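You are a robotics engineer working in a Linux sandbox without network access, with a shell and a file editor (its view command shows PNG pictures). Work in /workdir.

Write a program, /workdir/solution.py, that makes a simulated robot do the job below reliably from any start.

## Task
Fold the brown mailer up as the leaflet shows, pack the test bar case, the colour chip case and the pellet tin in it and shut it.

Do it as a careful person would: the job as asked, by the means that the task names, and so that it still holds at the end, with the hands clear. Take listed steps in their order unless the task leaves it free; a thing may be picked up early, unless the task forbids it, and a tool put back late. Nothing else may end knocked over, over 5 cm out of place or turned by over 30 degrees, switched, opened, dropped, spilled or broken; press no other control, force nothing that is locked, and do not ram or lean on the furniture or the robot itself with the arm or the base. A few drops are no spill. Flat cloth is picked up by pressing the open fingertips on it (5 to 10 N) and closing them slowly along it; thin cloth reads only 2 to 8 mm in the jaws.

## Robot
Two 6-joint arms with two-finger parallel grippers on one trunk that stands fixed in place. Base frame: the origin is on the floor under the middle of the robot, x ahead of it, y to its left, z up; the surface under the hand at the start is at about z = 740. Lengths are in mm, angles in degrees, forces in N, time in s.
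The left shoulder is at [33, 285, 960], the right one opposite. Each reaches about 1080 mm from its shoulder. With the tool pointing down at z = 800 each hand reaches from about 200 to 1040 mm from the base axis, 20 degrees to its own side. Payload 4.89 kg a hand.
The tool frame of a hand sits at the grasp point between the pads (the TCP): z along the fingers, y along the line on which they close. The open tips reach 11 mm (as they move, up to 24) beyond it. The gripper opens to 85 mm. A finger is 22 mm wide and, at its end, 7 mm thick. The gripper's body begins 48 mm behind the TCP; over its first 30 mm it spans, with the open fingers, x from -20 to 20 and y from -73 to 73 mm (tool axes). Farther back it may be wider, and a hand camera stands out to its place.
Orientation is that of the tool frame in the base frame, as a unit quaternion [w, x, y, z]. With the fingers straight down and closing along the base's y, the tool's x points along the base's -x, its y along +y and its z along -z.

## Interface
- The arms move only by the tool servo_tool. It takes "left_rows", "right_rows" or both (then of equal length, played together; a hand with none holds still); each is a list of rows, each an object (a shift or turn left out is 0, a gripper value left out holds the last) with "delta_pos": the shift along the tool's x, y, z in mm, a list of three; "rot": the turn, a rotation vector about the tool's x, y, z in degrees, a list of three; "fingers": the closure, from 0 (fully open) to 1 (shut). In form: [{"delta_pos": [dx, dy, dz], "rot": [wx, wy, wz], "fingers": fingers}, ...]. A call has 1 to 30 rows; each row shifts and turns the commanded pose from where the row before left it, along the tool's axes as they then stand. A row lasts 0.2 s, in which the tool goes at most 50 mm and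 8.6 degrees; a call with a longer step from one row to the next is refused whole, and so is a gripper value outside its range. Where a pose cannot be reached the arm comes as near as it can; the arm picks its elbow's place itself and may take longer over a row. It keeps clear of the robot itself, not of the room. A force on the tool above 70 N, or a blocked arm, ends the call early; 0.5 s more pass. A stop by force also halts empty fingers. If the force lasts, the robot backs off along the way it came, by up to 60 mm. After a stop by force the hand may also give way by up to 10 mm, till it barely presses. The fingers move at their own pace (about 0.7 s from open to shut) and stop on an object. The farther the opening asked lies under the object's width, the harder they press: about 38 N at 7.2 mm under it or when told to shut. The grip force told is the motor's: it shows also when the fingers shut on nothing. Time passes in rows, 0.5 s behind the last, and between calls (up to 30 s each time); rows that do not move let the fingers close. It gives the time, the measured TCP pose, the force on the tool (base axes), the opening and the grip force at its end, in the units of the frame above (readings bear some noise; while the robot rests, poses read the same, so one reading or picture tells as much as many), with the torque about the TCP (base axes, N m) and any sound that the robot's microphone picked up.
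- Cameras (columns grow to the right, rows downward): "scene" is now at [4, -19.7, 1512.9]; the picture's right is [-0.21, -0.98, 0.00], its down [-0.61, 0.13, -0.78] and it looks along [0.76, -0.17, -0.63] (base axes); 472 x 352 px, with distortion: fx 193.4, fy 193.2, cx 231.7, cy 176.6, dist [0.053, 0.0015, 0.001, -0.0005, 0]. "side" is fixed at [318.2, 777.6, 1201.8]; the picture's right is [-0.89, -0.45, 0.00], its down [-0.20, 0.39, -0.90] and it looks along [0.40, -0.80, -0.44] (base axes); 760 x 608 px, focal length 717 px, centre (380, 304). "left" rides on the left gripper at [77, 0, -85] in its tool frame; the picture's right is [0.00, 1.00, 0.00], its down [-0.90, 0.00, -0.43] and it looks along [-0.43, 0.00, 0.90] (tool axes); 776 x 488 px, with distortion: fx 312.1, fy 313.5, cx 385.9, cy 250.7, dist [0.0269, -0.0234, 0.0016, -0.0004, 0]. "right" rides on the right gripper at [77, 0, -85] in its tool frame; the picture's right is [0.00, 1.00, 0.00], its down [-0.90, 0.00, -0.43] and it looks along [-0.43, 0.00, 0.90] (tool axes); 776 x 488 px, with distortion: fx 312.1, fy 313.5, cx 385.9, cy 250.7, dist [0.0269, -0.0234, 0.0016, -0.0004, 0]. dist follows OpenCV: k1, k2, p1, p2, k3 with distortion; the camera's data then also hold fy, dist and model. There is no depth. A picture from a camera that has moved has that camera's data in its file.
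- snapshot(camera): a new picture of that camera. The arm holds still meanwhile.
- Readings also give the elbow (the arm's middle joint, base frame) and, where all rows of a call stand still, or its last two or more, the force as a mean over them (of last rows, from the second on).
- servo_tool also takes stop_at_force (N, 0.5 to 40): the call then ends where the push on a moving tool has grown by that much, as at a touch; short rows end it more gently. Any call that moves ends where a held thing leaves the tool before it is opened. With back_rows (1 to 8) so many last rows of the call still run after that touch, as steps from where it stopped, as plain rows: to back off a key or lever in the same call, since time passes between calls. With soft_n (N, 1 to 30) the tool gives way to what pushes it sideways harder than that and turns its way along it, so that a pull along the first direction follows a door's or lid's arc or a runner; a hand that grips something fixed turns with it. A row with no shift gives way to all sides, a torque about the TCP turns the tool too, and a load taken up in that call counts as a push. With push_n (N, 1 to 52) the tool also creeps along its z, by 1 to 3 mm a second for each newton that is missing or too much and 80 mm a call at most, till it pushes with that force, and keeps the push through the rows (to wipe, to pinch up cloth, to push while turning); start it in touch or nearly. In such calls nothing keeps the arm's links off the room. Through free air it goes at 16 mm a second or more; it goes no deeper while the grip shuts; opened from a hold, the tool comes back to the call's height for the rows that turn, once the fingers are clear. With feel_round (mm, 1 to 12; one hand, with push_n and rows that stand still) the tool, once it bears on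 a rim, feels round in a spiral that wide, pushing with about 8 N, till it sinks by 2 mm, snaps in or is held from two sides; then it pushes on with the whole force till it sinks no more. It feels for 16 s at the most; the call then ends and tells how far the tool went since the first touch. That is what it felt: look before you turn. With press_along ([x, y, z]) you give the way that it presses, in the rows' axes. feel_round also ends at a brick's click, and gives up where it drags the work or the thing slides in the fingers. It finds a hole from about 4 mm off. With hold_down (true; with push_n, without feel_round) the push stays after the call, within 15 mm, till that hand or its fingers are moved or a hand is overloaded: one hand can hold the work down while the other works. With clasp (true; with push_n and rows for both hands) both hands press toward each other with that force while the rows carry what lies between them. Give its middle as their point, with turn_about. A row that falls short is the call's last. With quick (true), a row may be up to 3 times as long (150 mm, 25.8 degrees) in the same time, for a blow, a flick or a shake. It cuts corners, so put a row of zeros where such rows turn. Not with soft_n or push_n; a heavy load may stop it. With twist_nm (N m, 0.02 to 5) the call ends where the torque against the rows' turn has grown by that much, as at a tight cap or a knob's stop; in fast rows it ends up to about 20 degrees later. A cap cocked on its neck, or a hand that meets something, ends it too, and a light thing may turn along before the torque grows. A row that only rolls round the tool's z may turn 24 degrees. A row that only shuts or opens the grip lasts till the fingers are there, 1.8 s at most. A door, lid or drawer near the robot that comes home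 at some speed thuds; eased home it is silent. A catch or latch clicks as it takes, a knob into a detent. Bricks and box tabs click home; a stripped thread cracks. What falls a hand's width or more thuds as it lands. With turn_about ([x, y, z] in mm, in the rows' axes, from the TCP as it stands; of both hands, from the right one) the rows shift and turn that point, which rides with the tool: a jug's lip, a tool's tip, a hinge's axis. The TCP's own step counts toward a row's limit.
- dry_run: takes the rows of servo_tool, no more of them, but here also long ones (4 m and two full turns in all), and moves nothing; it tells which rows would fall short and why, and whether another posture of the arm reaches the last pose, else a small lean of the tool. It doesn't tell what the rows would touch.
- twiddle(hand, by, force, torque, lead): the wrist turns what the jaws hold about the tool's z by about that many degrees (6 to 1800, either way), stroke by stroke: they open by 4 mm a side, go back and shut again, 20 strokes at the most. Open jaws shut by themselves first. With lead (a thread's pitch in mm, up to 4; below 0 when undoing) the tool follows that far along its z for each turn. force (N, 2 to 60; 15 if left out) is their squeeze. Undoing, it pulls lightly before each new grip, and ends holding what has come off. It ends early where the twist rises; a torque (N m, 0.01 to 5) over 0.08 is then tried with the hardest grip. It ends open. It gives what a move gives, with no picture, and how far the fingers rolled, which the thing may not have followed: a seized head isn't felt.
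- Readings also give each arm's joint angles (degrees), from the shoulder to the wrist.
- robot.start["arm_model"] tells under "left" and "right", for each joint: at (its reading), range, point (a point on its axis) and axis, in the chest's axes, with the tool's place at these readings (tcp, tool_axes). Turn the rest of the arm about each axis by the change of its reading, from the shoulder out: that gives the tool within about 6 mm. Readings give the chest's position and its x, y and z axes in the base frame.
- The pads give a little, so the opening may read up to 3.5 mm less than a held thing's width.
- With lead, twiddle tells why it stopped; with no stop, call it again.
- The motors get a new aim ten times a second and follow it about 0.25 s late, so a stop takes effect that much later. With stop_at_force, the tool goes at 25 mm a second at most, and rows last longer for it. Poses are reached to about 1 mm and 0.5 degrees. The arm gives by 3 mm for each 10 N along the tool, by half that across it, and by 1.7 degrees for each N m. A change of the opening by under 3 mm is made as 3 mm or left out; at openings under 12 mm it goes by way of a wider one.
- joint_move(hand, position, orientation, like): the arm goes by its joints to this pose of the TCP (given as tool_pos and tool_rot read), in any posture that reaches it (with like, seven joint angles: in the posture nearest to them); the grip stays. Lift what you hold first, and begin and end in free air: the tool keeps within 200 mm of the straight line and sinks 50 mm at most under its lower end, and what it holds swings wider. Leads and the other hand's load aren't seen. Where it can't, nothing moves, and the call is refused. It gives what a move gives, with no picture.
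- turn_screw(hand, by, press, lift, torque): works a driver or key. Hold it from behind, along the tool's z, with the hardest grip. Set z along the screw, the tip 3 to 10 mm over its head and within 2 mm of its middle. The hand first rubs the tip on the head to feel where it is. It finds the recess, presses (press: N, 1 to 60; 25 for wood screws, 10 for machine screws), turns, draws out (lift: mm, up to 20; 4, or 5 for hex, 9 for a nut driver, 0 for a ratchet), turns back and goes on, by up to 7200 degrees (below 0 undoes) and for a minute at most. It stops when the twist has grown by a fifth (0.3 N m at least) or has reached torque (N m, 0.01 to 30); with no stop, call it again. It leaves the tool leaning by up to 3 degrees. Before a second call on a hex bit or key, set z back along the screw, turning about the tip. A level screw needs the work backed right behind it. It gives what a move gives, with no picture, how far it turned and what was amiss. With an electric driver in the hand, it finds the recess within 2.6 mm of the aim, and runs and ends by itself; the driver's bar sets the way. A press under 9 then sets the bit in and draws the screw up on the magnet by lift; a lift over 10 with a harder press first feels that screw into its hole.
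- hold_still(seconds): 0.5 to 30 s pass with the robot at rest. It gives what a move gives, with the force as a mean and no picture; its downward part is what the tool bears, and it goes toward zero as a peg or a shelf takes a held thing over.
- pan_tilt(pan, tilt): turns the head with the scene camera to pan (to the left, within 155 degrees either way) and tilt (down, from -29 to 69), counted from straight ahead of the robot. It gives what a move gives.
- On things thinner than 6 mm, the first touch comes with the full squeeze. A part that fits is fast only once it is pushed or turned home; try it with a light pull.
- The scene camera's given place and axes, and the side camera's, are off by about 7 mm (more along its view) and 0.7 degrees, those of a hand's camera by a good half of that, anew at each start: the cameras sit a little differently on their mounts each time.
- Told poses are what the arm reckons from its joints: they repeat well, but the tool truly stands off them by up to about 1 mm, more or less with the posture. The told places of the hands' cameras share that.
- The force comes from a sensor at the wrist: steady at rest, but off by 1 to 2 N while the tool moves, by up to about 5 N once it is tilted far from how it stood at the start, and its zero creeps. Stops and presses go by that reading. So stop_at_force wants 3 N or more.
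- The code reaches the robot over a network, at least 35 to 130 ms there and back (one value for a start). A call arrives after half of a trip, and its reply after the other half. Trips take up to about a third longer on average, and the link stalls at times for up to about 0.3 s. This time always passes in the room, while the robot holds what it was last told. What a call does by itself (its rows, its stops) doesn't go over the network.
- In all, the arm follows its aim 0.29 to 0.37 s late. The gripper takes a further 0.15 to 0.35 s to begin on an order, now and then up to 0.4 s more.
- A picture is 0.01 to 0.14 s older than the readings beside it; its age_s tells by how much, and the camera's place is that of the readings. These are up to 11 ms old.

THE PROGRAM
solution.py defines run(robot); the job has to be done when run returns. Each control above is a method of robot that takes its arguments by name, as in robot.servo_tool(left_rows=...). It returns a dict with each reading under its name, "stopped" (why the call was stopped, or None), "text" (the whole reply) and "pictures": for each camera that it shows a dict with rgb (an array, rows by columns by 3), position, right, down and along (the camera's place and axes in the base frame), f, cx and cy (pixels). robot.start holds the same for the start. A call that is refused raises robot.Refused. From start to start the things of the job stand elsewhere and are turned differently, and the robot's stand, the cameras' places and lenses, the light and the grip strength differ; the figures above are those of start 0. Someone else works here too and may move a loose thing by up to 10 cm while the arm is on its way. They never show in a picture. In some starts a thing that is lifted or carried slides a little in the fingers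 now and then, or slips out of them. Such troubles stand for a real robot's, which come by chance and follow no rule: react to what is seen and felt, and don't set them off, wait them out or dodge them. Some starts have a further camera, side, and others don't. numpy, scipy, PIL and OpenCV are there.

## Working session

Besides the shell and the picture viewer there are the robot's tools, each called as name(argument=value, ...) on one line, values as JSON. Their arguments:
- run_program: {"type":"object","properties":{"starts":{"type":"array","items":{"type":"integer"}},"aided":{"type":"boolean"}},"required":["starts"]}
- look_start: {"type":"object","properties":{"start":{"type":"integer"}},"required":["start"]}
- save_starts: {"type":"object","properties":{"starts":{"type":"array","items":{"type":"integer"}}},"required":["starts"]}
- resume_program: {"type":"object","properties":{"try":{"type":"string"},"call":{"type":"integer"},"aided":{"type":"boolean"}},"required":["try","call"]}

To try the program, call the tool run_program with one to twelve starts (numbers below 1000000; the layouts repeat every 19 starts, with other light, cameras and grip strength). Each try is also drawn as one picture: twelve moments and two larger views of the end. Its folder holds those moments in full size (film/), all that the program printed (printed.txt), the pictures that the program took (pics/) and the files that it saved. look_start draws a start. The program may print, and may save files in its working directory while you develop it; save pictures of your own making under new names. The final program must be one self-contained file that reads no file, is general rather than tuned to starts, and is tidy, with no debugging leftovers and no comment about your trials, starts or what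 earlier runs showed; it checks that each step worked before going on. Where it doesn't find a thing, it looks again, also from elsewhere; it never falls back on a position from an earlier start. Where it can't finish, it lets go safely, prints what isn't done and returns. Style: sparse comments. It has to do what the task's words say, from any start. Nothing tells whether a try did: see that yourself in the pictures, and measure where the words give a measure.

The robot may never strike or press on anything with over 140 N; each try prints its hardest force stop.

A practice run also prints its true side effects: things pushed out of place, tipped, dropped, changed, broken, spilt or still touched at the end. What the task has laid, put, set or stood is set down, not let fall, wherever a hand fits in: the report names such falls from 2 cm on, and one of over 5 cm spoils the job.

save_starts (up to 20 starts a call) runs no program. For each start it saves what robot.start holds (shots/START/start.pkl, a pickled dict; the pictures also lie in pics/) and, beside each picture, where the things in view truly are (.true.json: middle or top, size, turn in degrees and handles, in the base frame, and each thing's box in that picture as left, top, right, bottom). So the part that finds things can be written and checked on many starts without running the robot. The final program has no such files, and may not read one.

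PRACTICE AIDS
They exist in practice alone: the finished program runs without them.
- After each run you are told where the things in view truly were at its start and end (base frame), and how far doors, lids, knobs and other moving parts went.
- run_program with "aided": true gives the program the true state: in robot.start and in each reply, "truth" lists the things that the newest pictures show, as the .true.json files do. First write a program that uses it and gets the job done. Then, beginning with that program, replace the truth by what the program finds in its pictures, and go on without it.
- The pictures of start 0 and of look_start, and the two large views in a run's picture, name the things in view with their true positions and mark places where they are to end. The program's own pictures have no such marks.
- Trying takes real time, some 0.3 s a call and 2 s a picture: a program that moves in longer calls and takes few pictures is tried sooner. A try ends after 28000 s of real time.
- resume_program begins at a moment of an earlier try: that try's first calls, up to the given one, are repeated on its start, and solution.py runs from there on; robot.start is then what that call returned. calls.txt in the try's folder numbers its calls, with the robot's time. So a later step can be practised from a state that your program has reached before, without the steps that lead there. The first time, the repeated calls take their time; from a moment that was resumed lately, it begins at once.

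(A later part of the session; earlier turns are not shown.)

```bash
cd /workdir && ./B final && diff final_v1.py solution.py; awk 'length>120' solution.py | head; python3 -m pyflakes solution.py 2>/dev/null; cp solution.py final_v2.py; mkdir -p dev_ok063 && cp dev/{core,see,job}.py dev_ok063/
```

```text
590a591,592
> # A step goes at it a little harder or differently with the number of its attempt.
> ATTEMPTS = 0, 1, 2, 3, 4, 2, 3, 4
727c729
<     def achieve(self, what, act, *arguments, tries=5):
---
>     def achieve(self, what, act, *arguments):
730c732
<         for attempt in range(tries):
---
>         for attempt in ATTEMPTS:
1177,1178c1179,1185
<         self.go(side, (p, R, 1), rest=7)
<         self.go(side, (p - 13 * Z, R, 1), step=2, rest=4)
---
>         # A hard pinch brings the tabs over their slots; only a light one lets the wall slide down into them.
>         for gaps in ((1, 7), (13, 7), (13, 1, 7)):
>             for gap in gaps:
>                 self.go(side, (p, R, gap), rest=6)
>             self.go(side, (p - 12 * Z, R, 7), step=2, rest=3)
>             if arms.clicks >= 2:
>                 break
1233,1234c1240,1242
<         """Draws a thing that lies in the mailer to a goal, with a fingertip on its top."""
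<         start, R, top = self.local(self.places[name]), lean((-side, -1, 0), 15), vec(-side * 2, 0, 48)
---
>         """Draws a thing to a goal with a fingertip on its top, the hand leaning away from the nearest wall."""
>         start, top = self.local(self.places[name]), vec(-side * 2, 0, 48)
>         R = lean((-side, -1, 0), 15) if self.inside(self.places[name]) else lean((side, -1, 0), 30)
1238c1246,1247
<         self.arms.shift(hand_of(side), goal - start - Z, step=2, rest=2)
---
>         p = self.arms.at(hand_of(side))[0] - 1.2 * Z
>         self.go(side, (p, R, 0), (p + goal - start, R, 0), step=2, rest=2)
1251a1261
>         side, (u, v, _) = self.side_for(thing.place), self.local(thing.place)
1252a1263,1266
>             if abs(u) < (180 if v < 0 else 205) and abs(v) < 140:
>                 # So near the mailer there is no room for the open hand.
>                 self.drag(name, side, vec(side * 225, v, 0))
>                 thing = self.seek(name)
1255c1269
<             self.drag(name, self.side_for(thing.place), spot)
---
>             self.drag(name, side, spot)
```

run_program(starts=[113,114,115,116,117,118,119,120,121,122,123,124], aided=false)

```text
start 113: the program ran to its end; ended at 1148 s after 475 calls; force stops 0; side effects: none; picture: runs/063_start113/film.png
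truly, at the start (base frame, mm): brown mailer middle [767.0, 77.0, 741.0], turned 133.0 degrees; test bar case middle [602.0, 360.0, 749.0], turned 44.0 degrees; brown mailer inside top [764.0, 74.0, 743.0], turned 133.0 degrees; colour chip case middle [718.0, 437.0, 748.0], turned 71.0 degrees; pellet tin middle [807.0, -281.0, 749.0], turned 0.0 degrees; brown mailer right inner wall middle [630.0, 222.0, 741.0], turned to 0.0 degrees (shut 90.0, open 0.0); brown mailer right wall top middle [654.0, 197.0, 741.0], turned to 0.0 degrees (shut 90.0, open 0.0); brown mailer tuck flap middle [580.0, -99.0, 741.0], turned to -0.0 degrees (shut 90.0, open 0.0); brown mailer right outer wall middle [678.0, 172.0, 741.0], turned to -0.0 degrees (shut 90.0, open 0.0); brown mailer right front ear middle [747.0, 224.0, 741.0], turned to -0.0 degrees (shut 90.0, open 0.0); brown mailer lid middle [640.0, -42.0, 741.0], turned to -0.0 degrees (shut 90.0, open 0.0); brown mailer right lid wing middle [564.0, 38.0, 741.0], turned to 0.0 degrees (shut 90.0, open 0.0); brown mailer right back ear middle [621.0, 105.0, 741.0], turned to 0.0 degrees (shut 90.0, open 0.0); brown mailer left lid wing middle [715.0, -123.0, 741.0], turned to 0.0 degrees (shut 90.0, open 0.0); brown mailer back wall middle [703.0, 17.0, 741.0], turned to -0.0 degrees (shut 90.0, open 0.0); brown mailer left back ear middle [786.0, -70.0, 741.0], turned to 0.0 degrees (shut 90.0, open 0.0)
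truly, at the end (base frame, mm): brown mailer middle [641.0, -1.0, 741.0], turned -91.0 degrees; test bar case middle [646.0, 52.0, 752.0], turned 0.0 degrees; brown mailer inside top [645.0, -1.0, 743.0], turned -91.0 degrees; colour chip case middle [644.0, -51.0, 751.0], turned -1.0 degrees; pellet tin middle [641.0, 1.0, 752.0], turned -45.0 degrees; brown mailer right wall top middle [640.0, -96.0, 804.0], turned to 91.3 degrees (shut 90.0, open 0.0); brown mailer left wall top middle [642.0, 94.0, 805.0], turned to 90.2 degrees (shut 90.0, open 0.0); brown mailer right lid wing middle [641.0, -89.0, 779.0], turned to 89.0 degrees (shut 90.0, open 0.0); brown mailer right back ear middle [671.0, -97.0, 771.0], turned to 89.5 degrees (shut 90.0, open 0.0); brown mailer left lid wing middle [643.0, 86.0, 779.0], turned to 89.1 degrees (shut 90.0, open 0.0); brown mailer right outer wall middle [640.0, -100.0, 773.0], turned to 89.6 degrees (shut 90.0, open 0.0); brown mailer left back ear middle [673.0, 94.0, 771.0], turned to 89.5 degrees (shut 90.0, open 0.0); brown mailer left outer wall middle [642.0, 97.0, 773.0], turned to 89.6 degrees (shut 90.0, open 0.0); brown mailer right inner wall middle [640.0, -93.0, 773.0], turned to 88.0 degrees (shut 90.0, open 0.0); brown mailer left inner wall middle [642.0, 90.0, 774.0], turned to 89.1 degrees (shut 90.0, open 0.0); brown mailer right front ear middle [608.0, -96.0, 772.0], turned to 89.5 degrees (shut 90.0, open 0.0)
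truly, parts that move: brown mailer right inner wall turns from 90 (shut) to 0 (open) degrees: 0 at the start, 0 to 110.7 on the way, 88 at the end; brown mailer right wall top turns from 90 (shut) to 0 (open) degrees: 0 at the start, -0.2 to 95.8 on the way, 91.3 at the end; brown mailer tuck flap turns from 90 (shut) to 0 (open) degrees: -0 at the start, -0 to 118 on the way, 88.4 at the end; brown mailer right outer wall turns from 90 (shut) to 0 (open) degrees: -0 at the start, -0.1 to 90.4 on the way, 89.6 at the end; brown mailer right front ear turns from 90 (shut) to 0 (open) degrees: -0 at the start, -65.1 to 150.3 on the way, 89.5 at the end; brown mailer lid turns from 90 (shut) to 0 (open) degrees: -0 at the start, -4.5 to 91.2 on the way, 91.2 at the end; brown mailer right lid wing turns from 90 (shut) to 0 (open) degrees: 0 at the start, -11.7 to 151 on the way, 89 at the end; brown mailer right back ear turns from 90 (shut) to 0 (open) degrees: 0 at the start, -48.8 to 150.8 on the way, 89.5 at the end
The mailer is folded, packed and shut.

start 114: the program ran to its end; ended at 1037 s after 409 calls; force stops 0; side effects: none; picture: runs/063_start114/film.png
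truly, at the start (base frame, mm): brown mailer middle [683.0, -95.0, 741.0], turned -75.0 degrees; test bar case middle [701.0, 358.0, 749.0], turned 173.0 degrees; brown mailer inside top [687.0, -94.0, 743.0], turned -75.0 degrees; colour chip case middle [714.0, 210.0, 748.0], turned 110.0 degrees; pellet tin middle [647.0, -422.0, 749.0], turned -138.0 degrees; brown mailer front wall middle [598.0, -119.0, 741.0], turned to 0.0 degrees (shut 90.0, open 0.0); brown mailer right front ear middle [631.0, -234.0, 741.0], turned to -0.0 degrees (shut 90.0, open 0.0); brown mailer right outer wall middle [718.0, -221.0, 741.0], turned to -0.0 degrees (shut 90.0, open 0.0); brown mailer left front ear middle [568.0, -3.0, 741.0], turned to -0.0 degrees (shut 90.0, open 0.0); brown mailer right wall top middle [727.0, -254.0, 741.0], turned to 0.0 degrees (shut 90.0, open 0.0); brown mailer right inner wall middle [736.0, -287.0, 741.0], turned to 0.0 degrees (shut 90.0, open 0.0); brown mailer left inner wall middle [630.0, 97.0, 741.0], turned to 0.0 degrees (shut 90.0, open 0.0); brown mailer left outer wall middle [648.0, 30.0, 741.0], turned to -0.0 degrees (shut 90.0, open 0.0); brown mailer left wall top middle [639.0, 64.0, 741.0], turned to 0.0 degrees (shut 90.0, open 0.0); brown mailer back wall middle [768.0, -72.0, 741.0], turned to -0.0 degrees (shut 90.0, open 0.0); brown mailer right back ear middle [798.0, -188.0, 741.0], turned to 0.0 degrees (shut 90.0, open 0.0)
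truly, at the end (base frame, mm): brown mailer middle [623.0, -11.0, 741.0], turned -89.0 degrees; test bar case middle [626.0, 42.0, 752.0], turned -179.0 degrees; brown mailer inside top [627.0, -11.0, 743.0], turned -89.0 degrees; colour chip case middle [626.0, -61.0, 751.0], turned 180.0 degrees; pellet tin middle [622.0, -8.0, 752.0], turned 177.0 degrees; brown mailer right wall top middle [624.0, -106.0, 804.0], turned to 91.8 degrees (shut 90.0, open 0.0); brown mailer left wall top middle [622.0, 84.0, 804.0], turned to 92.1 degrees (shut 90.0, open 0.0); brown mailer right lid wing middle [625.0, -99.0, 779.0], turned to 89.0 degrees (shut 90.0, open 0.0); brown mailer right back ear middle [655.0, -106.0, 771.0], turned to 89.5 degrees (shut 90.0, open 0.0); brown mailer left lid wing middle [623.0, 76.0, 779.0], turned to 90.0 degrees (shut 90.0, open 0.0); brown mailer right outer wall middle [624.0, -110.0, 773.0], turned to 89.6 degrees (shut 90.0, open 0.0); brown mailer left back ear middle [653.0, 84.0, 771.0], turned to 89.5 degrees (shut 90.0, open 0.0); brown mailer left outer wall middle [622.0, 87.0, 773.0], turned to 89.6 degrees (shut 90.0, open 0.0); brown mailer right inner wall middle [624.0, -103.0, 773.0], turned to 87.5 degrees (shut 90.0, open 0.0); brown mailer left inner wall middle [622.0, 80.0, 773.0], turned to 87.3 degrees (shut 90.0, open 0.0); brown mailer right front ear middle [592.0, -107.0, 772.0], turned to 89.5 degrees (shut 90.0, open 0.0)
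truly, parts that move: brown mailer front wall turns from 90 (shut) to 0 (open) degrees: 0 at the start, 0 to 155.3 on the way, 89.2 at the end; brown mailer right front ear turns from 90 (shut) to 0 (open) degrees: -0 at the start, -59.7 to 151.3 on the way, 89.5 at the end; brown mailer right outer wall turns from 90 (shut) to 0 (open) degrees: -0 at the start, -0 to 90.4 on the way, 89.6 at the end; brown mailer left front ear turns from 90 (shut) to 0 (open) degrees: -0 at the start, -59.7 to 152 on the way, 89.5 at the end; brown mailer right wall top turns from 90 (shut) to 0 (open) degrees: 0 at the start, -0.3 to 94 on the way, 91.8 at the end; brown mailer right inner wall turns from 90 (shut) to 0 (open) degrees: 0 at the start, 0 to 105.6 on the way, 87.5 at the end; brown mailer left inner wall turns from 90 (shut) to 0 (open) degrees: 0 at the start, 0 to 110.1 on the way, 87.3 at the end; brown mailer left outer wall turns from 90 (shut) to 0 (open) degrees: -0 at the start, -0.1 to 90.4 on the way, 89.6 at the end
The mailer is folded, packed and shut.

start 115: the program ran to its end; ended at 1196 s after 485 calls; force stops 0; side effects: none; picture: runs/063_start115/film.png
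truly, at the start (base frame, mm): brown mailer middle [780.0, 50.0, 742.0], turned 138.0 degrees; test bar case middle [644.0, 333.0, 749.0], turned -128.0 degrees; brown mailer inside top [777.0, 47.0, 743.0], turned 138.0 degrees; colour chip case middle [790.0, 301.0, 748.0], turned -125.0 degrees; pellet tin middle [684.0, -355.0, 749.0], turned -7.0 degrees; brown mailer tuck flap middle [610.0, -142.0, 742.0], turned to -0.0 degrees (shut 90.0, open 0.0); brown mailer right lid wing middle [582.0, -7.0, 742.0], turned to 0.0 degrees (shut 90.0, open 0.0); brown mailer lid middle [664.0, -80.0, 742.0], turned to 0.0 degrees (shut 90.0, open 0.0); brown mailer right inner wall middle [631.0, 182.0, 741.0], turned to 0.0 degrees (shut 90.0, open 0.0); brown mailer right wall top middle [657.0, 160.0, 741.0], turned to 0.0 degrees (shut 90.0, open 0.0); brown mailer right front ear middle [748.0, 195.0, 742.0], turned to -0.0 degrees (shut 90.0, open 0.0); brown mailer left lid wing middle [747.0, -154.0, 742.0], turned to 0.0 degrees (shut 90.0, open 0.0); brown mailer back wall middle [722.0, -16.0, 741.0], turned to 0.0 degrees (shut 90.0, open 0.0); brown mailer right back ear middle [633.0, 65.0, 741.0], turned to 0.0 degrees (shut 90.0, open 0.0); brown mailer right outer wall middle [683.0, 137.0, 742.0], turned to -0.0 degrees (shut 90.0, open 0.0); brown mailer left back ear middle [812.0, -94.0, 741.0], turned to 0.0 degrees (shut 90.0, open 0.0)
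truly, at the end (base frame, mm): brown mailer middle [619.0, -1.0, 741.0], turned -92.0 degrees; test bar case middle [623.0, 52.0, 752.0], turned 179.0 degrees; brown mailer inside top [623.0, -1.0, 743.0], turned -92.0 degrees; colour chip case middle [620.0, -51.0, 751.0], turned 178.0 degrees; pellet tin middle [620.0, 2.0, 752.0], turned -52.0 degrees; brown mailer right wall top middle [616.0, -96.0, 804.0], turned to 91.4 degrees (shut 90.0, open 0.0); brown mailer left wall top middle [622.0, 94.0, 804.0], turned to 92.8 degrees (shut 90.0, open 0.0); brown mailer right lid wing middle [618.0, -88.0, 779.0], turned to 89.1 degrees (shut 90.0, open 0.0); brown mailer right back ear middle [647.0, -97.0, 771.0], turned to 89.5 degrees (shut 90.0, open 0.0); brown mailer left lid wing middle [622.0, 87.0, 779.0], turned to 89.2 degrees (shut 90.0, open 0.0); brown mailer left back ear middle [653.0, 93.0, 771.0], turned to 89.5 degrees (shut 90.0, open 0.0); brown mailer right outer wall middle [616.0, -99.0, 773.0], turned to 89.6 degrees (shut 90.0, open 0.0); brown mailer left outer wall middle [622.0, 98.0, 773.0], turned to 89.6 degrees (shut 90.0, open 0.0); brown mailer right inner wall middle [617.0, -92.0, 773.0], turned to 87.9 degrees (shut 90.0, open 0.0); brown mailer left inner wall middle [622.0, 91.0, 773.0], turned to 86.6 degrees (shut 90.0, open 0.0); brown mailer right front ear middle [585.0, -95.0, 772.0], turned to 89.5 degrees (shut 90.0, open 0.0)
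truly, parts that move: brown mailer tuck flap turns from 90 (shut) to 0 (open) degrees: -0 at the start, -0 to 118.4 on the way, 88.4 at the end; brown mailer right lid wing turns from 90 (shut) to 0 (open) degrees: 0 at the start, -11.8 to 153 on the way, 89.1 at the end; brown mailer lid turns from 90 (shut) to 0 (open) degrees: 0 at the start, -3.7 to 91.2 on the way, 91.2 at the end; brown mailer right inner wall turns from 90 (shut) to 0 (open) degrees: 0 at the start, 0 to 110.5 on the way, 87.9 at the end; brown mailer right wall top turns from 90 (shut) to 0 (open) degrees: 0 at the start, -0.1 to 93.8 on the way, 91.4 at the end; brown mailer right front ear turns from 90 (shut) to 0 (open) degrees: -0 at the start, -66.1 to 148.4 on the way, 89.5 at the end; brown mailer left lid wing turns from 90 (shut) to 0 (open) degrees: 0 at the start, 0 to 154.3 on the way, 89.2 at the end; brown mailer back wall turns from 90 (shut) to 0 (open) degrees: 0 at the start, 0 to 151.6 on the way, 91.2 at the end
pack the test bar case: stopped in row 2 (left hand): the held thing left the tool; the commanded pose is now the measured one
The mailer is folded, packed and shut.

start 116: the program ran to its end; ended at 1126 s after 473 calls; force stops 0; side effects: none; picture: runs/063_start116/film.png
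truly, at the start (base frame, mm): brown mailer middle [564.0, -146.0, 741.0], turned 4.0 degrees; test bar case middle [517.0, 247.0, 749.0], turned -177.0 degrees; brown mailer inside top [564.0, -142.0, 743.0], turned 4.0 degrees; colour chip case middle [715.0, 259.0, 748.0], turned 34.0 degrees; pellet tin middle [632.0, -368.0, 749.0], turned 91.0 degrees; brown mailer front wall middle [570.0, -234.0, 741.0], turned to 0.0 degrees (shut 90.0, open 0.0); brown mailer tuck flap middle [547.0, 110.0, 741.0], turned to -0.0 degrees (shut 90.0, open 0.0); brown mailer right front ear middle [690.0, -225.0, 741.0], turned to -0.0 degrees (shut 90.0, open 0.0); brown mailer left front ear middle [450.0, -241.0, 741.0], turned to -0.0 degrees (shut 90.0, open 0.0); brown mailer lid middle [553.0, 28.0, 741.0], turned to -0.0 degrees (shut 90.0, open 0.0); brown mailer left lid wing middle [443.0, 21.0, 741.0], turned to 0.0 degrees (shut 90.0, open 0.0); brown mailer right outer wall middle [694.0, -138.0, 741.0], turned to -0.0 degrees (shut 90.0, open 0.0); brown mailer right wall top middle [729.0, -135.0, 741.0], turned to 0.0 degrees (shut 90.0, open 0.0); brown mailer right lid wing middle [663.0, 35.0, 741.0], turned to 0.0 degrees (shut 90.0, open 0.0); brown mailer right inner wall middle [763.0, -133.0, 741.0], turned to 0.0 degrees (shut 90.0, open 0.0); brown mailer left outer wall middle [435.0, -155.0, 741.0], turned to -0.0 degrees (shut 90.0, open 0.0)
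truly, at the end (base frame, mm): brown mailer middle [552.0, 0.0, 741.0], turned -89.0 degrees; test bar case middle [555.0, 51.0, 752.0], turned -178.0 degrees; brown mailer inside top [556.0, 0.0, 743.0], turned -89.0 degrees; colour chip case middle [557.0, -49.0, 751.0], turned 0.0 degrees; pellet tin middle [554.0, 3.0, 752.0], turned 46.0 degrees; brown mailer right wall top middle [554.0, -96.0, 804.0], turned to 91.6 degrees (shut 90.0, open 0.0); brown mailer left wall top middle [551.0, 95.0, 804.0], turned to 91.9 degrees (shut 90.0, open 0.0); brown mailer right lid wing middle [555.0, -88.0, 779.0], turned to 89.0 degrees (shut 90.0, open 0.0); brown mailer left lid wing middle [552.0, 87.0, 779.0], turned to 89.4 degrees (shut 90.0, open 0.0); brown mailer right back ear middle [585.0, -95.0, 771.0], turned to 89.5 degrees (shut 90.0, open 0.0); brown mailer left back ear middle [582.0, 95.0, 771.0], turned to 89.5 degrees (shut 90.0, open 0.0); brown mailer right outer wall middle [554.0, -99.0, 773.0], turned to 89.6 degrees (shut 90.0, open 0.0); brown mailer left outer wall middle [551.0, 98.0, 773.0], turned to 89.6 degrees (shut 90.0, open 0.0); brown mailer right inner wall middle [554.0, -92.0, 773.0], turned to 87.7 degrees (shut 90.0, open 0.0); brown mailer left inner wall middle [551.0, 91.0, 773.0], turned to 87.4 degrees (shut 90.0, open 0.0); brown mailer right front ear middle [522.0, -96.0, 772.0], turned to 89.5 degrees (shut 90.0, open 0.0)
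truly, parts that move: brown mailer front wall turns from 90 (shut) to 0 (open) degrees: 0 at the start, 0 to 157 on the way, 89.2 at the end; brown mailer tuck flap turns from 90 (shut) to 0 (open) degrees: -0 at the start, -0 to 118.7 on the way, 88.4 at the end; brown mailer right front ear turns from 90 (shut) to 0 (open) degrees: -0 at the start, -65.2 to 148.5 on the way, 89.5 at the end; brown mailer left front ear turns from 90 (shut) to 0 (open) degrees: -0 at the start, -65.2 to 150.2 on the way, 89.5 at the end; brown mailer lid turns from 90 (shut) to 0 (open) degrees: -0 at the start, -4.4 to 91.2 on the way, 91.2 at the end; brown mailer left lid wing turns from 90 (shut) to 0 (open) degrees: 0 at the start, 0 to 154.6 on the way, 89.4 at the end; brown mailer right outer wall turns from 90 (shut) to 0 (open) degrees: -0 at the start, -0 to 90.4 on the way, 89.6 at the end; brown mailer right wall top turns from 90 (shut) to 0 (open) degrees: 0 at the start, -0.3 to 96 on the way, 91.6 at the end
pack the test bar case: stopped in row 2 (left hand): the held thing left the tool; the commanded pose is now the measured one
The mailer is folded, packed and shut.

start 117: the program ran to its end; ended at 1038 s after 387 calls; force stops 0; side effects: none; picture: runs/063_start117/film.png
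truly, at the start (base frame, mm): brown mailer middle [554.0, -22.0, 741.0], turned -89.0 degrees; test bar case middle [461.0, 320.0, 749.0], turned 12.0 degrees; brown mailer inside top [558.0, -22.0, 743.0], turned -89.0 degrees; colour chip case middle [763.0, 309.0, 748.0], turned -124.0 degrees; pellet tin middle [725.0, -374.0, 749.0], turned 35.0 degrees; brown mailer right outer wall middle [556.0, -152.0, 741.0], turned to -0.0 degrees (shut 90.0, open 0.0); brown mailer right back ear middle [643.0, -140.0, 741.0], turned to 0.0 degrees (shut 90.0, open 0.0); brown mailer right wall top middle [557.0, -187.0, 741.0], turned to 0.0 degrees (shut 90.0, open 0.0); brown mailer right inner wall middle [557.0, -221.0, 741.0], turned to 0.0 degrees (shut 90.0, open 0.0); brown mailer right front ear middle [470.0, -143.0, 741.0], turned to -0.0 degrees (shut 90.0, open 0.0); brown mailer right lid wing middle [731.0, -129.0, 741.0], turned to 0.0 degrees (shut 90.0, open 0.0); brown mailer back wall middle [642.0, -20.0, 741.0], turned to -0.0 degrees (shut 90.0, open 0.0); brown mailer left inner wall middle [551.0, 177.0, 741.0], turned to 0.0 degrees (shut 90.0, open 0.0); brown mailer left wall top middle [552.0, 143.0, 741.0], turned to 0.0 degrees (shut 90.0, open 0.0); brown mailer front wall middle [467.0, -23.0, 741.0], turned to 0.0 degrees (shut 90.0, open 0.0); brown mailer lid middle [729.0, -19.0, 741.0], turned to -0.0 degrees (shut 90.0, open 0.0)
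truly, at the end (base frame, mm): brown mailer middle [555.0, -8.0, 741.0], turned -90.0 degrees; test bar case middle [557.0, 44.0, 752.0], turned 1.0 degrees; brown mailer inside top [559.0, -8.0, 743.0], turned -90.0 degrees; colour chip case middle [559.0, -57.0, 751.0], turned -180.0 degrees; pellet tin middle [554.0, -5.0, 752.0], turned -9.0 degrees; brown mailer right wall top middle [556.0, -103.0, 804.0], turned to 92.7 degrees (shut 90.0, open 0.0); brown mailer left wall top middle [554.0, 87.0, 804.0], turned to 91.0 degrees (shut 90.0, open 0.0); brown mailer right lid wing middle [556.0, -95.0, 779.0], turned to 89.0 degrees (shut 90.0, open 0.0); brown mailer right back ear middle [586.0, -103.0, 771.0], turned to 89.5 degrees (shut 90.0, open 0.0); brown mailer left lid wing middle [555.0, 80.0, 779.0], turned to 89.0 degrees (shut 90.0, open 0.0); brown mailer left back ear middle [585.0, 88.0, 771.0], turned to 89.5 degrees (shut 90.0, open 0.0); brown mailer right outer wall middle [556.0, -106.0, 773.0], turned to 89.6 degrees (shut 90.0, open 0.0); brown mailer left outer wall middle [554.0, 91.0, 773.0], turned to 89.6 degrees (shut 90.0, open 0.0); brown mailer right inner wall middle [556.0, -99.0, 773.0], turned to 86.7 degrees (shut 90.0, open 0.0); brown mailer left inner wall middle [554.0, 84.0, 773.0], turned to 88.3 degrees (shut 90.0, open 0.0); brown mailer right front ear middle [524.0, -103.0, 772.0], turned to 89.5 degrees (shut 90.0, open 0.0)
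truly, parts that move: brown mailer right outer wall turns from 90 (shut) to 0 (open) degrees: -0 at the start, -0 to 90.4 on the way, 89.6 at the end; brown mailer right back ear turns from 90 (shut) to 0 (open) degrees: 0 at the start, -48.6 to 151.5 on the way, 89.5 at the end; brown mailer right wall top turns from 90 (shut) to 0 (open) degrees: 0 at the start, -0.2 to 97.7 on the way, 92.7 at the end; brown mailer right inner wall turns from 90 (shut) to 0 (open) degrees: 0 at the start, 0 to 101.3 on the way, 86.7 at the end; brown mailer right front ear turns from 90 (shut) to 0 (open) degrees: -0 at the start, -62 to 151.3 on the way, 89.5 at the end; brown mailer right lid wing turns from 90 (shut) to 0 (open) degrees: 0 at the start, -10.9 to 152 on the way, 89 at the end; brown mailer back wall turns from 90 (shut) to 0 (open) degrees: -0 at the start, -0 to 153.3 on the way, 91.2 at the end; brown mailer left inner wall turns from 90 (shut) to 0 (open) degrees: 0 at the start, 0 to 108.3 on the way, 88.3 at the end
The mailer is folded, packed and shut.

start 118: the program ran to its end; ended at 1050 s after 429 calls; force stops 0; side effects: none; picture: runs/063_start118/film.png
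truly, at the start (base frame, mm): brown mailer middle [731.0, 6.0, 741.0], turned -97.0 degrees; test bar case middle [694.0, 476.0, 749.0], turned -69.0 degrees; brown mailer inside top [735.0, 6.0, 743.0], turned -97.0 degrees; colour chip case middle [861.0, 442.0, 748.0], turned 20.0 degrees; pellet tin middle [645.0, -272.0, 749.0], turned 32.0 degrees; brown mailer right front ear middle [631.0, -103.0, 741.0], turned to -0.0 degrees (shut 90.0, open 0.0); brown mailer front wall middle [644.0, 17.0, 741.0], turned to 0.0 degrees (shut 90.0, open 0.0); brown mailer right outer wall middle [716.0, -123.0, 741.0], turned to -0.0 degrees (shut 90.0, open 0.0); brown mailer right wall top middle [711.0, -157.0, 741.0], turned to 0.0 degrees (shut 90.0, open 0.0); brown mailer right inner wall middle [707.0, -192.0, 741.0], turned to 0.0 degrees (shut 90.0, open 0.0); brown mailer right back ear middle [803.0, -123.0, 741.0], turned to 0.0 degrees (shut 90.0, open 0.0); brown mailer left front ear middle [660.0, 136.0, 741.0], turned to -0.0 degrees (shut 90.0, open 0.0); brown mailer back wall middle [819.0, -4.0, 741.0], turned to -0.0 degrees (shut 90.0, open 0.0); brown mailer left outer wall middle [747.0, 135.0, 741.0], turned to -0.0 degrees (shut 90.0, open 0.0); brown mailer left inner wall middle [755.0, 204.0, 741.0], turned to 0.0 degrees (shut 90.0, open 0.0); brown mailer right lid wing middle [892.0, -124.0, 741.0], turned to 0.0 degrees (shut 90.0, open 0.0)
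truly, at the end (base frame, mm): brown mailer middle [639.0, -1.0, 741.0], turned -90.0 degrees; test bar case middle [642.0, 51.0, 752.0], turned 1.0 degrees; brown mailer inside top [643.0, -1.0, 743.0], turned -90.0 degrees; colour chip case middle [641.0, -50.0, 751.0], turned -1.0 degrees; pellet tin middle [639.0, 3.0, 752.0], turned -12.0 degrees; brown mailer right wall top middle [639.0, -96.0, 805.0], turned to 89.5 degrees (shut 90.0, open 0.0); brown mailer left wall top middle [639.0, 94.0, 804.0], turned to 93.8 degrees (shut 90.0, open 0.0); brown mailer right lid wing middle [639.0, -89.0, 779.0], turned to 89.0 degrees (shut 90.0, open 0.0); brown mailer right back ear middle [669.0, -96.0, 771.0], turned to 89.5 degrees (shut 90.0, open 0.0); brown mailer left lid wing middle [640.0, 87.0, 779.0], turned to 88.2 degrees (shut 90.0, open 0.0); brown mailer right outer wall middle [639.0, -100.0, 773.0], turned to 89.6 degrees (shut 90.0, open 0.0); brown mailer left back ear middle [670.0, 94.0, 771.0], turned to 89.5 degrees (shut 90.0, open 0.0); brown mailer left outer wall middle [639.0, 97.0, 773.0], turned to 89.6 degrees (shut 90.0, open 0.0); brown mailer right inner wall middle [639.0, -93.0, 774.0], turned to 89.8 degrees (shut 90.0, open 0.0); brown mailer left inner wall middle [639.0, 91.0, 773.0], turned to 86.4 degrees (shut 90.0, open 0.0); brown mailer right front ear middle [607.0, -96.0, 772.0], turned to 89.5 degrees (shut 90.0, open 0.0)
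truly, parts that move: brown mailer right front ear turns from 90 (shut) to 0 (open) degrees: -0 at the start, -66.5 to 148.8 on the way, 89.5 at the end; brown mailer front wall turns from 90 (shut) to 0 (open) degrees: 0 at the start, 0 to 157.4 on the way, 89.2 at the end; brown mailer right outer wall turns from 90 (shut) to 0 (open) degrees: -0 at the start, -0 to 90.4 on the way, 89.6 at the end; brown mailer right wall top turns from 90 (shut) to 0 (open) degrees: 0 at the start, -0.2 to 92.4 on the way, 89.5 at the end; brown mailer right inner wall turns from 90 (shut) to 0 (open) degrees: 0 at the start, 0 to 109.9 on the way, 89.8 at the end; brown mailer right back ear turns from 90 (shut) to 0 (open) degrees: 0 at the start, -42.7 to 149.2 on the way, 89.5 at the end; brown mailer left front ear turns from 90 (shut) to 0 (open) degrees: -0 at the start, -66.5 to 150.9 on the way, 89.5 at the end; brown mailer back wall turns from 90 (shut) to 0 (open) degrees: -0 at the start, -0 to 151.8 on the way, 91.2 at the end
The mailer is folded, packed and shut.

start 119: the program ran to its end; ended at 1112 s after 445 calls; force stops 0; side effects: none; picture: runs/063_start119/film.png
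truly, at the start (base frame, mm): brown mailer middle [726.0, -27.0, 741.0], turned -84.0 degrees; test bar case middle [685.0, 302.0, 749.0], turned 114.0 degrees; brown mailer inside top [730.0, -27.0, 743.0], turned -84.0 degrees; colour chip case middle [817.0, 254.0, 748.0], turned 138.0 degrees; pellet tin middle [895.0, -385.0, 749.0], turned -126.0 degrees; brown mailer right front ear middle [653.0, -155.0, 741.0], turned to -0.0 degrees (shut 90.0, open 0.0); brown mailer front wall middle [639.0, -36.0, 741.0], turned to 0.0 degrees (shut 90.0, open 0.0); brown mailer left inner wall middle [706.0, 171.0, 741.0], turned to 0.0 degrees (shut 90.0, open 0.0); brown mailer right outer wall middle [740.0, -156.0, 741.0], turned to -0.0 degrees (shut 90.0, open 0.0); brown mailer right wall top middle [744.0, -191.0, 741.0], turned to 0.0 degrees (shut 90.0, open 0.0); brown mailer right inner wall middle [747.0, -225.0, 741.0], turned to 0.0 degrees (shut 90.0, open 0.0); brown mailer left wall top middle [709.0, 137.0, 741.0], turned to 0.0 degrees (shut 90.0, open 0.0); brown mailer left outer wall middle [713.0, 102.0, 741.0], turned to -0.0 degrees (shut 90.0, open 0.0); brown mailer left front ear middle [628.0, 83.0, 741.0], turned to -0.0 degrees (shut 90.0, open 0.0); brown mailer left back ear middle [800.0, 101.0, 741.0], turned to 0.0 degrees (shut 90.0, open 0.0); brown mailer right back ear middle [825.0, -137.0, 741.0], turned to 0.0 degrees (shut 90.0, open 0.0)
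truly, at the end (base frame, mm): brown mailer middle [638.0, -2.0, 741.0], turned -90.0 degrees; test bar case middle [642.0, 49.0, 752.0], turned -179.0 degrees; brown mailer inside top [642.0, -2.0, 743.0], turned -90.0 degrees; colour chip case middle [641.0, -51.0, 751.0], turned 179.0 degrees; pellet tin middle [637.0, 2.0, 752.0], turned -169.0 degrees; brown mailer right wall top middle [638.0, -97.0, 804.0], turned to 91.9 degrees (shut 90.0, open 0.0); brown mailer left wall top middle [639.0, 93.0, 804.0], turned to 92.7 degrees (shut 90.0, open 0.0); brown mailer right lid wing middle [639.0, -89.0, 779.0], turned to 90.2 degrees (shut 90.0, open 0.0); brown mailer left lid wing middle [640.0, 85.0, 779.0], turned to 89.0 degrees (shut 90.0, open 0.0); brown mailer right back ear middle [669.0, -97.0, 771.0], turned to 89.5 degrees (shut 90.0, open 0.0); brown mailer left back ear middle [670.0, 93.0, 771.0], turned to 89.5 degrees (shut 90.0, open 0.0); brown mailer right outer wall middle [638.0, -101.0, 773.0], turned to 89.6 degrees (shut 90.0, open 0.0); brown mailer left outer wall middle [639.0, 96.0, 773.0], turned to 89.6 degrees (shut 90.0, open 0.0); brown mailer right inner wall middle [638.0, -93.0, 773.0], turned to 87.5 degrees (shut 90.0, open 0.0); brown mailer left inner wall middle [639.0, 89.0, 773.0], turned to 86.7 degrees (shut 90.0, open 0.0); brown mailer left front ear middle [607.0, 93.0, 772.0], turned to 89.5 degrees (shut 90.0, open 0.0)
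truly, parts that move: brown mailer right front ear turns from 90 (shut) to 0 (open) degrees: -0 at the start, -67.2 to 151 on the way, 89.5 at the end; brown mailer front wall turns from 90 (shut) to 0 (open) degrees: 0 at the start, 0 to 157.6 on the way, 89.2 at the end; brown mailer left inner wall turns from 90 (shut) to 0 (open) degrees: 0 at the start, 0 to 110 on the way, 86.7 at the end; brown mailer right outer wall turns from 90 (shut) to 0 (open) degrees: -0 at the start, -0.1 to 90.4 on the way, 89.6 at the end; brown mailer right wall top turns from 90 (shut) to 0 (open) degrees: 0 at the start, -0.2 to 93.6 on the way, 91.9 at the end; brown mailer right inner wall turns from 90 (shut) to 0 (open) degrees: 0 at the start, 0 to 109 on the way, 87.5 at the end; brown mailer left wall top turns from 90 (shut) to 0 (open) degrees: 0 at the start, -1.5 to 98.1 on the way, 92.7 at the end; brown mailer left outer wall turns from 90 (shut) to 0 (open) degrees: -0 at the start, -0.1 to 90.4 on the way, 89.6 at the end
The mailer is folded, packed and shut.

start 120: the program ran to its end; ended at 1108 s after 457 calls; force stops 0; side effects: none; picture: runs/063_start120/film.png
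truly, at the start (base frame, mm): brown mailer middle [704.0, 81.0, 741.0], turned -105.0 degrees; test bar case middle [737.0, 376.0, 749.0], turned 59.0 degrees; brown mailer inside top [708.0, 80.0, 743.0], turned -105.0 degrees; colour chip case middle [880.0, 384.0, 748.0], turned 151.0 degrees; pellet tin middle [916.0, -157.0, 749.0], turned 161.0 degrees; brown mailer right front ear middle [589.0, -12.0, 741.0], turned to -0.0 degrees (shut 90.0, open 0.0); brown mailer right inner wall middle [651.0, -111.0, 741.0], turned to 0.0 degrees (shut 90.0, open 0.0); brown mailer right wall top middle [660.0, -78.0, 741.0], turned to 0.0 degrees (shut 90.0, open 0.0); brown mailer right outer wall middle [670.0, -44.0, 741.0], turned to -0.0 degrees (shut 90.0, open 0.0); brown mailer right back ear middle [756.0, -58.0, 741.0], turned to 0.0 degrees (shut 90.0, open 0.0); brown mailer front wall middle [619.0, 104.0, 741.0], turned to 0.0 degrees (shut 90.0, open 0.0); brown mailer left front ear middle [652.0, 220.0, 741.0], turned to -0.0 degrees (shut 90.0, open 0.0); brown mailer left inner wall middle [756.0, 273.0, 741.0], turned to 0.0 degrees (shut 90.0, open 0.0); brown mailer left wall top middle [747.0, 240.0, 741.0], turned to 0.0 degrees (shut 90.0, open 0.0); brown mailer back wall middle [789.0, 58.0, 741.0], turned to -0.0 degrees (shut 90.0, open 0.0); brown mailer left outer wall middle [738.0, 206.0, 741.0], turned to -0.0 degrees (shut 90.0, open 0.0)
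truly, at the end (base frame, mm): brown mailer middle [643.0, 2.0, 741.0], turned -92.0 degrees; test bar case middle [648.0, 54.0, 752.0], turned 0.0 degrees; brown mailer inside top [647.0, 1.0, 743.0], turned -92.0 degrees; colour chip case middle [644.0, -49.0, 751.0], turned 179.0 degrees; pellet tin middle [641.0, 3.0, 752.0], turned 117.0 degrees; brown mailer left wall top middle [645.0, 97.0, 804.0], turned to 92.5 degrees (shut 90.0, open 0.0); brown mailer right wall top middle [640.0, -94.0, 804.0], turned to 90.5 degrees (shut 90.0, open 0.0); brown mailer left lid wing middle [646.0, 89.0, 779.0], turned to 89.3 degrees (shut 90.0, open 0.0); brown mailer left back ear middle [676.0, 96.0, 771.0], turned to 89.5 degrees (shut 90.0, open 0.0); brown mailer right lid wing middle [641.0, -86.0, 779.0], turned to 90.0 degrees (shut 90.0, open 0.0); brown mailer right back ear middle [671.0, -94.0, 771.0], turned to 89.5 degrees (shut 90.0, open 0.0); brown mailer left outer wall middle [645.0, 100.0, 773.0], turned to 89.6 degrees (shut 90.0, open 0.0); brown mailer right outer wall middle [640.0, -97.0, 773.0], turned to 89.6 degrees (shut 90.0, open 0.0); brown mailer left inner wall middle [645.0, 93.0, 773.0], turned to 86.9 degrees (shut 90.0, open 0.0); brown mailer right inner wall middle [640.0, -90.0, 773.0], turned to 88.8 degrees (shut 90.0, open 0.0); brown mailer left front ear middle [613.0, 97.0, 772.0], turned to 89.6 degrees (shut 90.0, open 0.0)
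truly, parts that move: brown mailer right front ear turns from 90 (shut) to 0 (open) degrees: -0 at the start, -65.3 to 144.3 on the way, 89.5 at the end; brown mailer right inner wall turns from 90 (shut) to 0 (open) degrees: 0 at the start, 0 to 109.1 on the way, 88.8 at the end; brown mailer right wall top turns from 90 (shut) to 0 (open) degrees: 0 at the start, -0.2 to 97.9 on the way, 90.5 at the end; brown mailer right outer wall turns from 90 (shut) to 0 (open) degrees: -0 at the start, -0 to 90.4 on the way, 89.6 at the end; brown mailer right back ear turns from 90 (shut) to 0 (open) degrees: 0 at the start, -44 to 151.3 on the way, 89.5 at the end; brown mailer front wall turns from 90 (shut) to 0 (open) degrees: 0 at the start, 0 to 157 on the way, 89.2 at the end; brown mailer left front ear turns from 90 (shut) to 0 (open) degrees: -0 at the start, -65.3 to 155.6 on the way, 89.6 at the end; brown mailer left inner wall turns from 90 (shut) to 0 (open) degrees: 0 at the start, 0 to 101.2 on the way, 86.9 at the end
pack the test bar case: the test bar case was not gripped squarely
The mailer is folded, packed and shut.

start 121: the program ran to its end; ended at 1181 s after 481 calls; force stops 0; side effects: none; picture: runs/063_start121/film.png
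truly, at the start (base frame, mm): brown mailer middle [598.0, 109.0, 741.0], turned -101.0 degrees; test bar case middle [501.0, 491.0, 749.0], turned -125.0 degrees; brown mailer inside top [601.0, 108.0, 743.0], turned -101.0 degrees; colour chip case middle [783.0, 301.0, 748.0], turned 97.0 degrees; pellet tin middle [708.0, -163.0, 749.0], turned 6.0 degrees; brown mailer right wall top middle [565.0, -53.0, 741.0], turned to 0.0 degrees (shut 90.0, open 0.0); brown mailer right outer wall middle [572.0, -19.0, 741.0], turned to -0.0 degrees (shut 90.0, open 0.0); brown mailer right inner wall middle [558.0, -87.0, 741.0], turned to 0.0 degrees (shut 90.0, open 0.0); brown mailer right front ear middle [489.0, 8.0, 741.0], turned to -0.0 degrees (shut 90.0, open 0.0); brown mailer right back ear middle [659.0, -26.0, 741.0], turned to 0.0 degrees (shut 90.0, open 0.0); brown mailer front wall middle [511.0, 126.0, 741.0], turned to 0.0 degrees (shut 90.0, open 0.0); brown mailer back wall middle [684.0, 91.0, 741.0], turned to -0.0 degrees (shut 90.0, open 0.0); brown mailer right lid wing middle [747.0, -34.0, 741.0], turned to 0.0 degrees (shut 90.0, open 0.0); brown mailer lid middle [769.0, 75.0, 741.0], turned to -0.0 degrees (shut 90.0, open 0.0); brown mailer left outer wall middle [623.0, 236.0, 741.0], turned to -0.0 degrees (shut 90.0, open 0.0); brown mailer left front ear middle [536.0, 243.0, 741.0], turned to -0.0 degrees (shut 90.0, open 0.0)
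truly, at the end (base frame, mm): brown mailer middle [581.0, 10.0, 741.0], turned -91.0 degrees; test bar case middle [586.0, 64.0, 752.0], turned 180.0 degrees; brown mailer inside top [585.0, 10.0, 743.0], turned -91.0 degrees; colour chip case middle [582.0, -41.0, 751.0], turned 178.0 degrees; pellet tin middle [580.0, 14.0, 752.0], turned -43.0 degrees; brown mailer right wall top middle [579.0, -85.0, 804.0], turned to 91.6 degrees (shut 90.0, open 0.0); brown mailer left wall top middle [583.0, 105.0, 804.0], turned to 92.2 degrees (shut 90.0, open 0.0); brown mailer right lid wing middle [580.0, -77.0, 779.0], turned to 90.4 degrees (shut 90.0, open 0.0); brown mailer left lid wing middle [584.0, 97.0, 779.0], turned to 89.1 degrees (shut 90.0, open 0.0); brown mailer right back ear middle [609.0, -86.0, 771.0], turned to 89.5 degrees (shut 90.0, open 0.0); brown mailer left back ear middle [614.0, 104.0, 771.0], turned to 89.5 degrees (shut 90.0, open 0.0); brown mailer right outer wall middle [579.0, -89.0, 773.0], turned to 89.6 degrees (shut 90.0, open 0.0); brown mailer left outer wall middle [583.0, 108.0, 773.0], turned to 89.6 degrees (shut 90.0, open 0.0); brown mailer right inner wall middle [579.0, -81.0, 773.0], turned to 87.7 degrees (shut 90.0, open 0.0); brown mailer left inner wall middle [583.0, 101.0, 773.0], turned to 87.1 degrees (shut 90.0, open 0.0); brown mailer right front ear middle [547.0, -84.0, 772.0], turned to 89.5 degrees (shut 90.0, open 0.0)
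truly, parts that move: brown mailer right wall top turns from 90 (shut) to 0 (open) degrees: 0 at the start, -0.1 to 96.4 on the way, 91.6 at the end; brown mailer right outer wall turns from 90 (shut) to 0 (open) degrees: -0 at the start, -0 to 90.4 on the way, 89.6 at the end; brown mailer right inner wall turns from 90 (shut) to 0 (open) degrees: 0 at the start, 0 to 109.3 on the way, 87.7 at the end; brown mailer right front ear turns from 90 (shut) to 0 (open) degrees: -0 at the start, -68 to 146.8 on the way, 89.5 at the end; brown mailer right back ear turns from 90 (shut) to 0 (open) degrees: 0 at the start, -43.3 to 150.1 on the way, 89.5 at the end; brown mailer front wall turns from 90 (shut) to 0 (open) degrees: 0 at the start, 0 to 157.8 on the way, 89.2 at the end; brown mailer back wall turns from 90 (shut) to 0 (open) degrees: -0 at the start, -0 to 152 on the way, 91.2 at the end; brown mailer right lid wing turns from 90 (shut) to 0 (open) degrees: 0 at the start, -11 to 155.1 on the way, 90.4 at the end
make room beside the pellet tin: stopped in row 8 (right hand): the held thing left the tool; the commanded pose is now the measured one
pack the colour chip case: the colour chip case was not gripped squarely
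pack the colour chip case: stopped in row 6 (left hand): the held thing left the tool; the commanded pose is now the measured one
pack the colour chip case: stopped in row 7 (left hand): the held thing left the tool; the commanded pose is now the measured one
The mailer is folded, packed and shut.

start 122: the program ran to its end; ended at 1113 s after 448 calls; force stops 0; side effects: none; picture: runs/063_start122/film.png
truly, at the start (base frame, mm): brown mailer middle [689.0, -80.0, 741.0], turned -53.0 degrees; test bar case middle [776.0, 378.0, 749.0], turned 14.0 degrees; brown mailer inside top [692.0, -77.0, 743.0], turned -53.0 degrees; colour chip case middle [688.0, 234.0, 748.0], turned 148.0 degrees; pellet tin middle [729.0, -347.0, 749.0], turned -116.0 degrees; brown mailer right front ear middle [691.0, -227.0, 741.0], turned to -0.0 degrees (shut 90.0, open 0.0); brown mailer right inner wall middle [808.0, -239.0, 741.0], turned to 0.0 degrees (shut 90.0, open 0.0); brown mailer right wall top middle [788.0, -211.0, 741.0], turned to 0.0 degrees (shut 90.0, open 0.0); brown mailer right outer wall middle [767.0, -183.0, 741.0], turned to -0.0 degrees (shut 90.0, open 0.0); brown mailer front wall middle [619.0, -132.0, 741.0], turned to 0.0 degrees (shut 90.0, open 0.0); brown mailer left inner wall middle [569.0, 80.0, 741.0], turned to 0.0 degrees (shut 90.0, open 0.0); brown mailer left wall top middle [590.0, 52.0, 741.0], turned to 0.0 degrees (shut 90.0, open 0.0); brown mailer left outer wall middle [611.0, 24.0, 741.0], turned to -0.0 degrees (shut 90.0, open 0.0); brown mailer left back ear middle [686.0, 68.0, 741.0], turned to 0.0 degrees (shut 90.0, open 0.0); brown mailer right back ear middle [830.0, -123.0, 741.0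], turned to 0.0 degrees (shut 90.0, open 0.0); brown mailer left front ear middle [547.0, -36.0, 741.0], turned to -0.0 degrees (shut 90.0, open 0.0)
truly, at the end (base frame, mm): brown mailer middle [637.0, -3.0, 741.0], turned -91.0 degrees; test bar case middle [641.0, 49.0, 752.0], turned 0.0 degrees; brown mailer inside top [641.0, -3.0, 743.0], turned -91.0 degrees; colour chip case middle [640.0, -52.0, 751.0], turned 179.0 degrees; pellet tin middle [637.0, 1.0, 752.0], turned -161.0 degrees; brown mailer right wall top middle [636.0, -98.0, 804.0], turned to 92.9 degrees (shut 90.0, open 0.0); brown mailer left wall top middle [638.0, 92.0, 804.0], turned to 91.5 degrees (shut 90.0, open 0.0); brown mailer right lid wing middle [637.0, -90.0, 779.0], turned to 89.7 degrees (shut 90.0, open 0.0); brown mailer right back ear middle [667.0, -98.0, 771.0], turned to 89.5 degrees (shut 90.0, open 0.0); brown mailer left lid wing middle [639.0, 84.0, 779.0], turned to 89.0 degrees (shut 90.0, open 0.0); brown mailer right outer wall middle [636.0, -101.0, 773.0], turned to 89.6 degrees (shut 90.0, open 0.0); brown mailer left back ear middle [669.0, 92.0, 771.0], turned to 89.5 degrees (shut 90.0, open 0.0); brown mailer left outer wall middle [638.0, 96.0, 773.0], turned to 89.6 degrees (shut 90.0, open 0.0); brown mailer right inner wall middle [636.0, -94.0, 773.0], turned to 86.5 degrees (shut 90.0, open 0.0); brown mailer left inner wall middle [638.0, 88.0, 773.0], turned to 87.9 degrees (shut 90.0, open 0.0); brown mailer right front ear middle [604.0, -98.0, 772.0], turned to 89.5 degrees (shut 90.0, open 0.0)
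truly, parts that move: brown mailer right front ear turns from 90 (shut) to 0 (open) degrees: -0 at the start, -62.2 to 151.1 on the way, 89.5 at the end; brown mailer right inner wall turns from 90 (shut) to 0 (open) degrees: 0 at the start, 0 to 111 on the way, 86.5 at the end; brown mailer right wall top turns from 90 (shut) to 0 (open) degrees: 0 at the start, -0.3 to 94.7 on the way, 92.9 at the end; brown mailer right outer wall turns from 90 (shut) to 0 (open) degrees: -0 at the start, -0 to 90.4 on the way, 89.6 at the end; brown mailer front wall turns from 90 (shut) to 0 (open) degrees: 0 at the start, 0 to 156.1 on the way, 89.2 at the end; brown mailer left inner wall turns from 90 (shut) to 0 (open) degrees: 0 at the start, 0 to 108.8 on the way, 87.9 at the end; brown mailer left wall top turns from 90 (shut) to 0 (open) degrees: 0 at the start, -1.4 to 98.1 on the way, 91.5 at the end; brown mailer left outer wall turns from 90 (shut) to 0 (open) degrees: -0 at the start, -0.1 to 90.4 on the way, 89.6 at the end
The mailer is folded, packed and shut.

start 123: the program ran to its end; ended at 1114 s after 444 calls; force stops 0; side effects: none; picture: runs/063_start123/film.png
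truly, at the start (base frame, mm): brown mailer middle [630.0, -66.0, 741.0], turned -125.0 degrees; test bar case middle [583.0, 387.0, 749.0], turned 15.0 degrees; brown mailer inside top [634.0, -68.0, 743.0], turned -125.0 degrees; colour chip case middle [690.0, 243.0, 748.0], turned -114.0 degrees; pellet tin middle [568.0, -335.0, 749.0], turned -108.0 degrees; brown mailer right outer wall middle [557.0, -173.0, 741.0], turned to -0.0 degrees (shut 90.0, open 0.0); brown mailer right wall top middle [537.0, -202.0, 741.0], turned to 0.0 degrees (shut 90.0, open 0.0); brown mailer right inner wall middle [517.0, -230.0, 741.0], turned to 0.0 degrees (shut 90.0, open 0.0); brown mailer right front ear middle [491.0, -116.0, 741.0], turned to -0.0 degrees (shut 90.0, open 0.0); brown mailer right back ear middle [634.0, -214.0, 741.0], turned to 0.0 degrees (shut 90.0, open 0.0); brown mailer front wall middle [558.0, -16.0, 741.0], turned to 0.0 degrees (shut 90.0, open 0.0); brown mailer back wall middle [703.0, -116.0, 741.0], turned to -0.0 degrees (shut 90.0, open 0.0); brown mailer right lid wing middle [712.0, -256.0, 741.0], turned to 0.0 degrees (shut 90.0, open 0.0); brown mailer lid middle [774.0, -165.0, 741.0], turned to -0.0 degrees (shut 90.0, open 0.0); brown mailer left front ear middle [627.0, 82.0, 741.0], turned to -0.0 degrees (shut 90.0, open 0.0); brown mailer left outer wall middle [704.0, 41.0, 741.0], turned to -0.0 degrees (shut 90.0, open 0.0)
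truly, at the end (base frame, mm): brown mailer middle [577.0, 2.0, 741.0], turned -92.0 degrees; test bar case middle [581.0, 53.0, 752.0], turned -1.0 degrees; brown mailer inside top [581.0, 1.0, 743.0], turned -92.0 degrees; colour chip case middle [578.0, -47.0, 751.0], turned 177.0 degrees; pellet tin middle [575.0, 5.0, 752.0], turned -154.0 degrees; brown mailer right wall top middle [574.0, -94.0, 804.0], turned to 92.2 degrees (shut 90.0, open 0.0); brown mailer left wall top middle [580.0, 97.0, 804.0], turned to 92.7 degrees (shut 90.0, open 0.0); brown mailer right lid wing middle [575.0, -86.0, 779.0], turned to 89.0 degrees (shut 90.0, open 0.0); brown mailer right back ear middle [605.0, -95.0, 771.0], turned to 89.5 degrees (shut 90.0, open 0.0); brown mailer right outer wall middle [574.0, -97.0, 773.0], turned to 89.6 degrees (shut 90.0, open 0.0); brown mailer left lid wing middle [581.0, 89.0, 779.0], turned to 89.0 degrees (shut 90.0, open 0.0); brown mailer left back ear middle [611.0, 96.0, 771.0], turned to 89.5 degrees (shut 90.0, open 0.0); brown mailer right inner wall middle [574.0, -90.0, 773.0], turned to 87.1 degrees (shut 90.0, open 0.0); brown mailer left outer wall middle [580.0, 100.0, 773.0], turned to 89.6 degrees (shut 90.0, open 0.0); brown mailer left inner wall middle [580.0, 93.0, 773.0], turned to 86.6 degrees (shut 90.0, open 0.0); brown mailer right front ear middle [542.0, -92.0, 772.0], turned to 89.5 degrees (shut 90.0, open 0.0)
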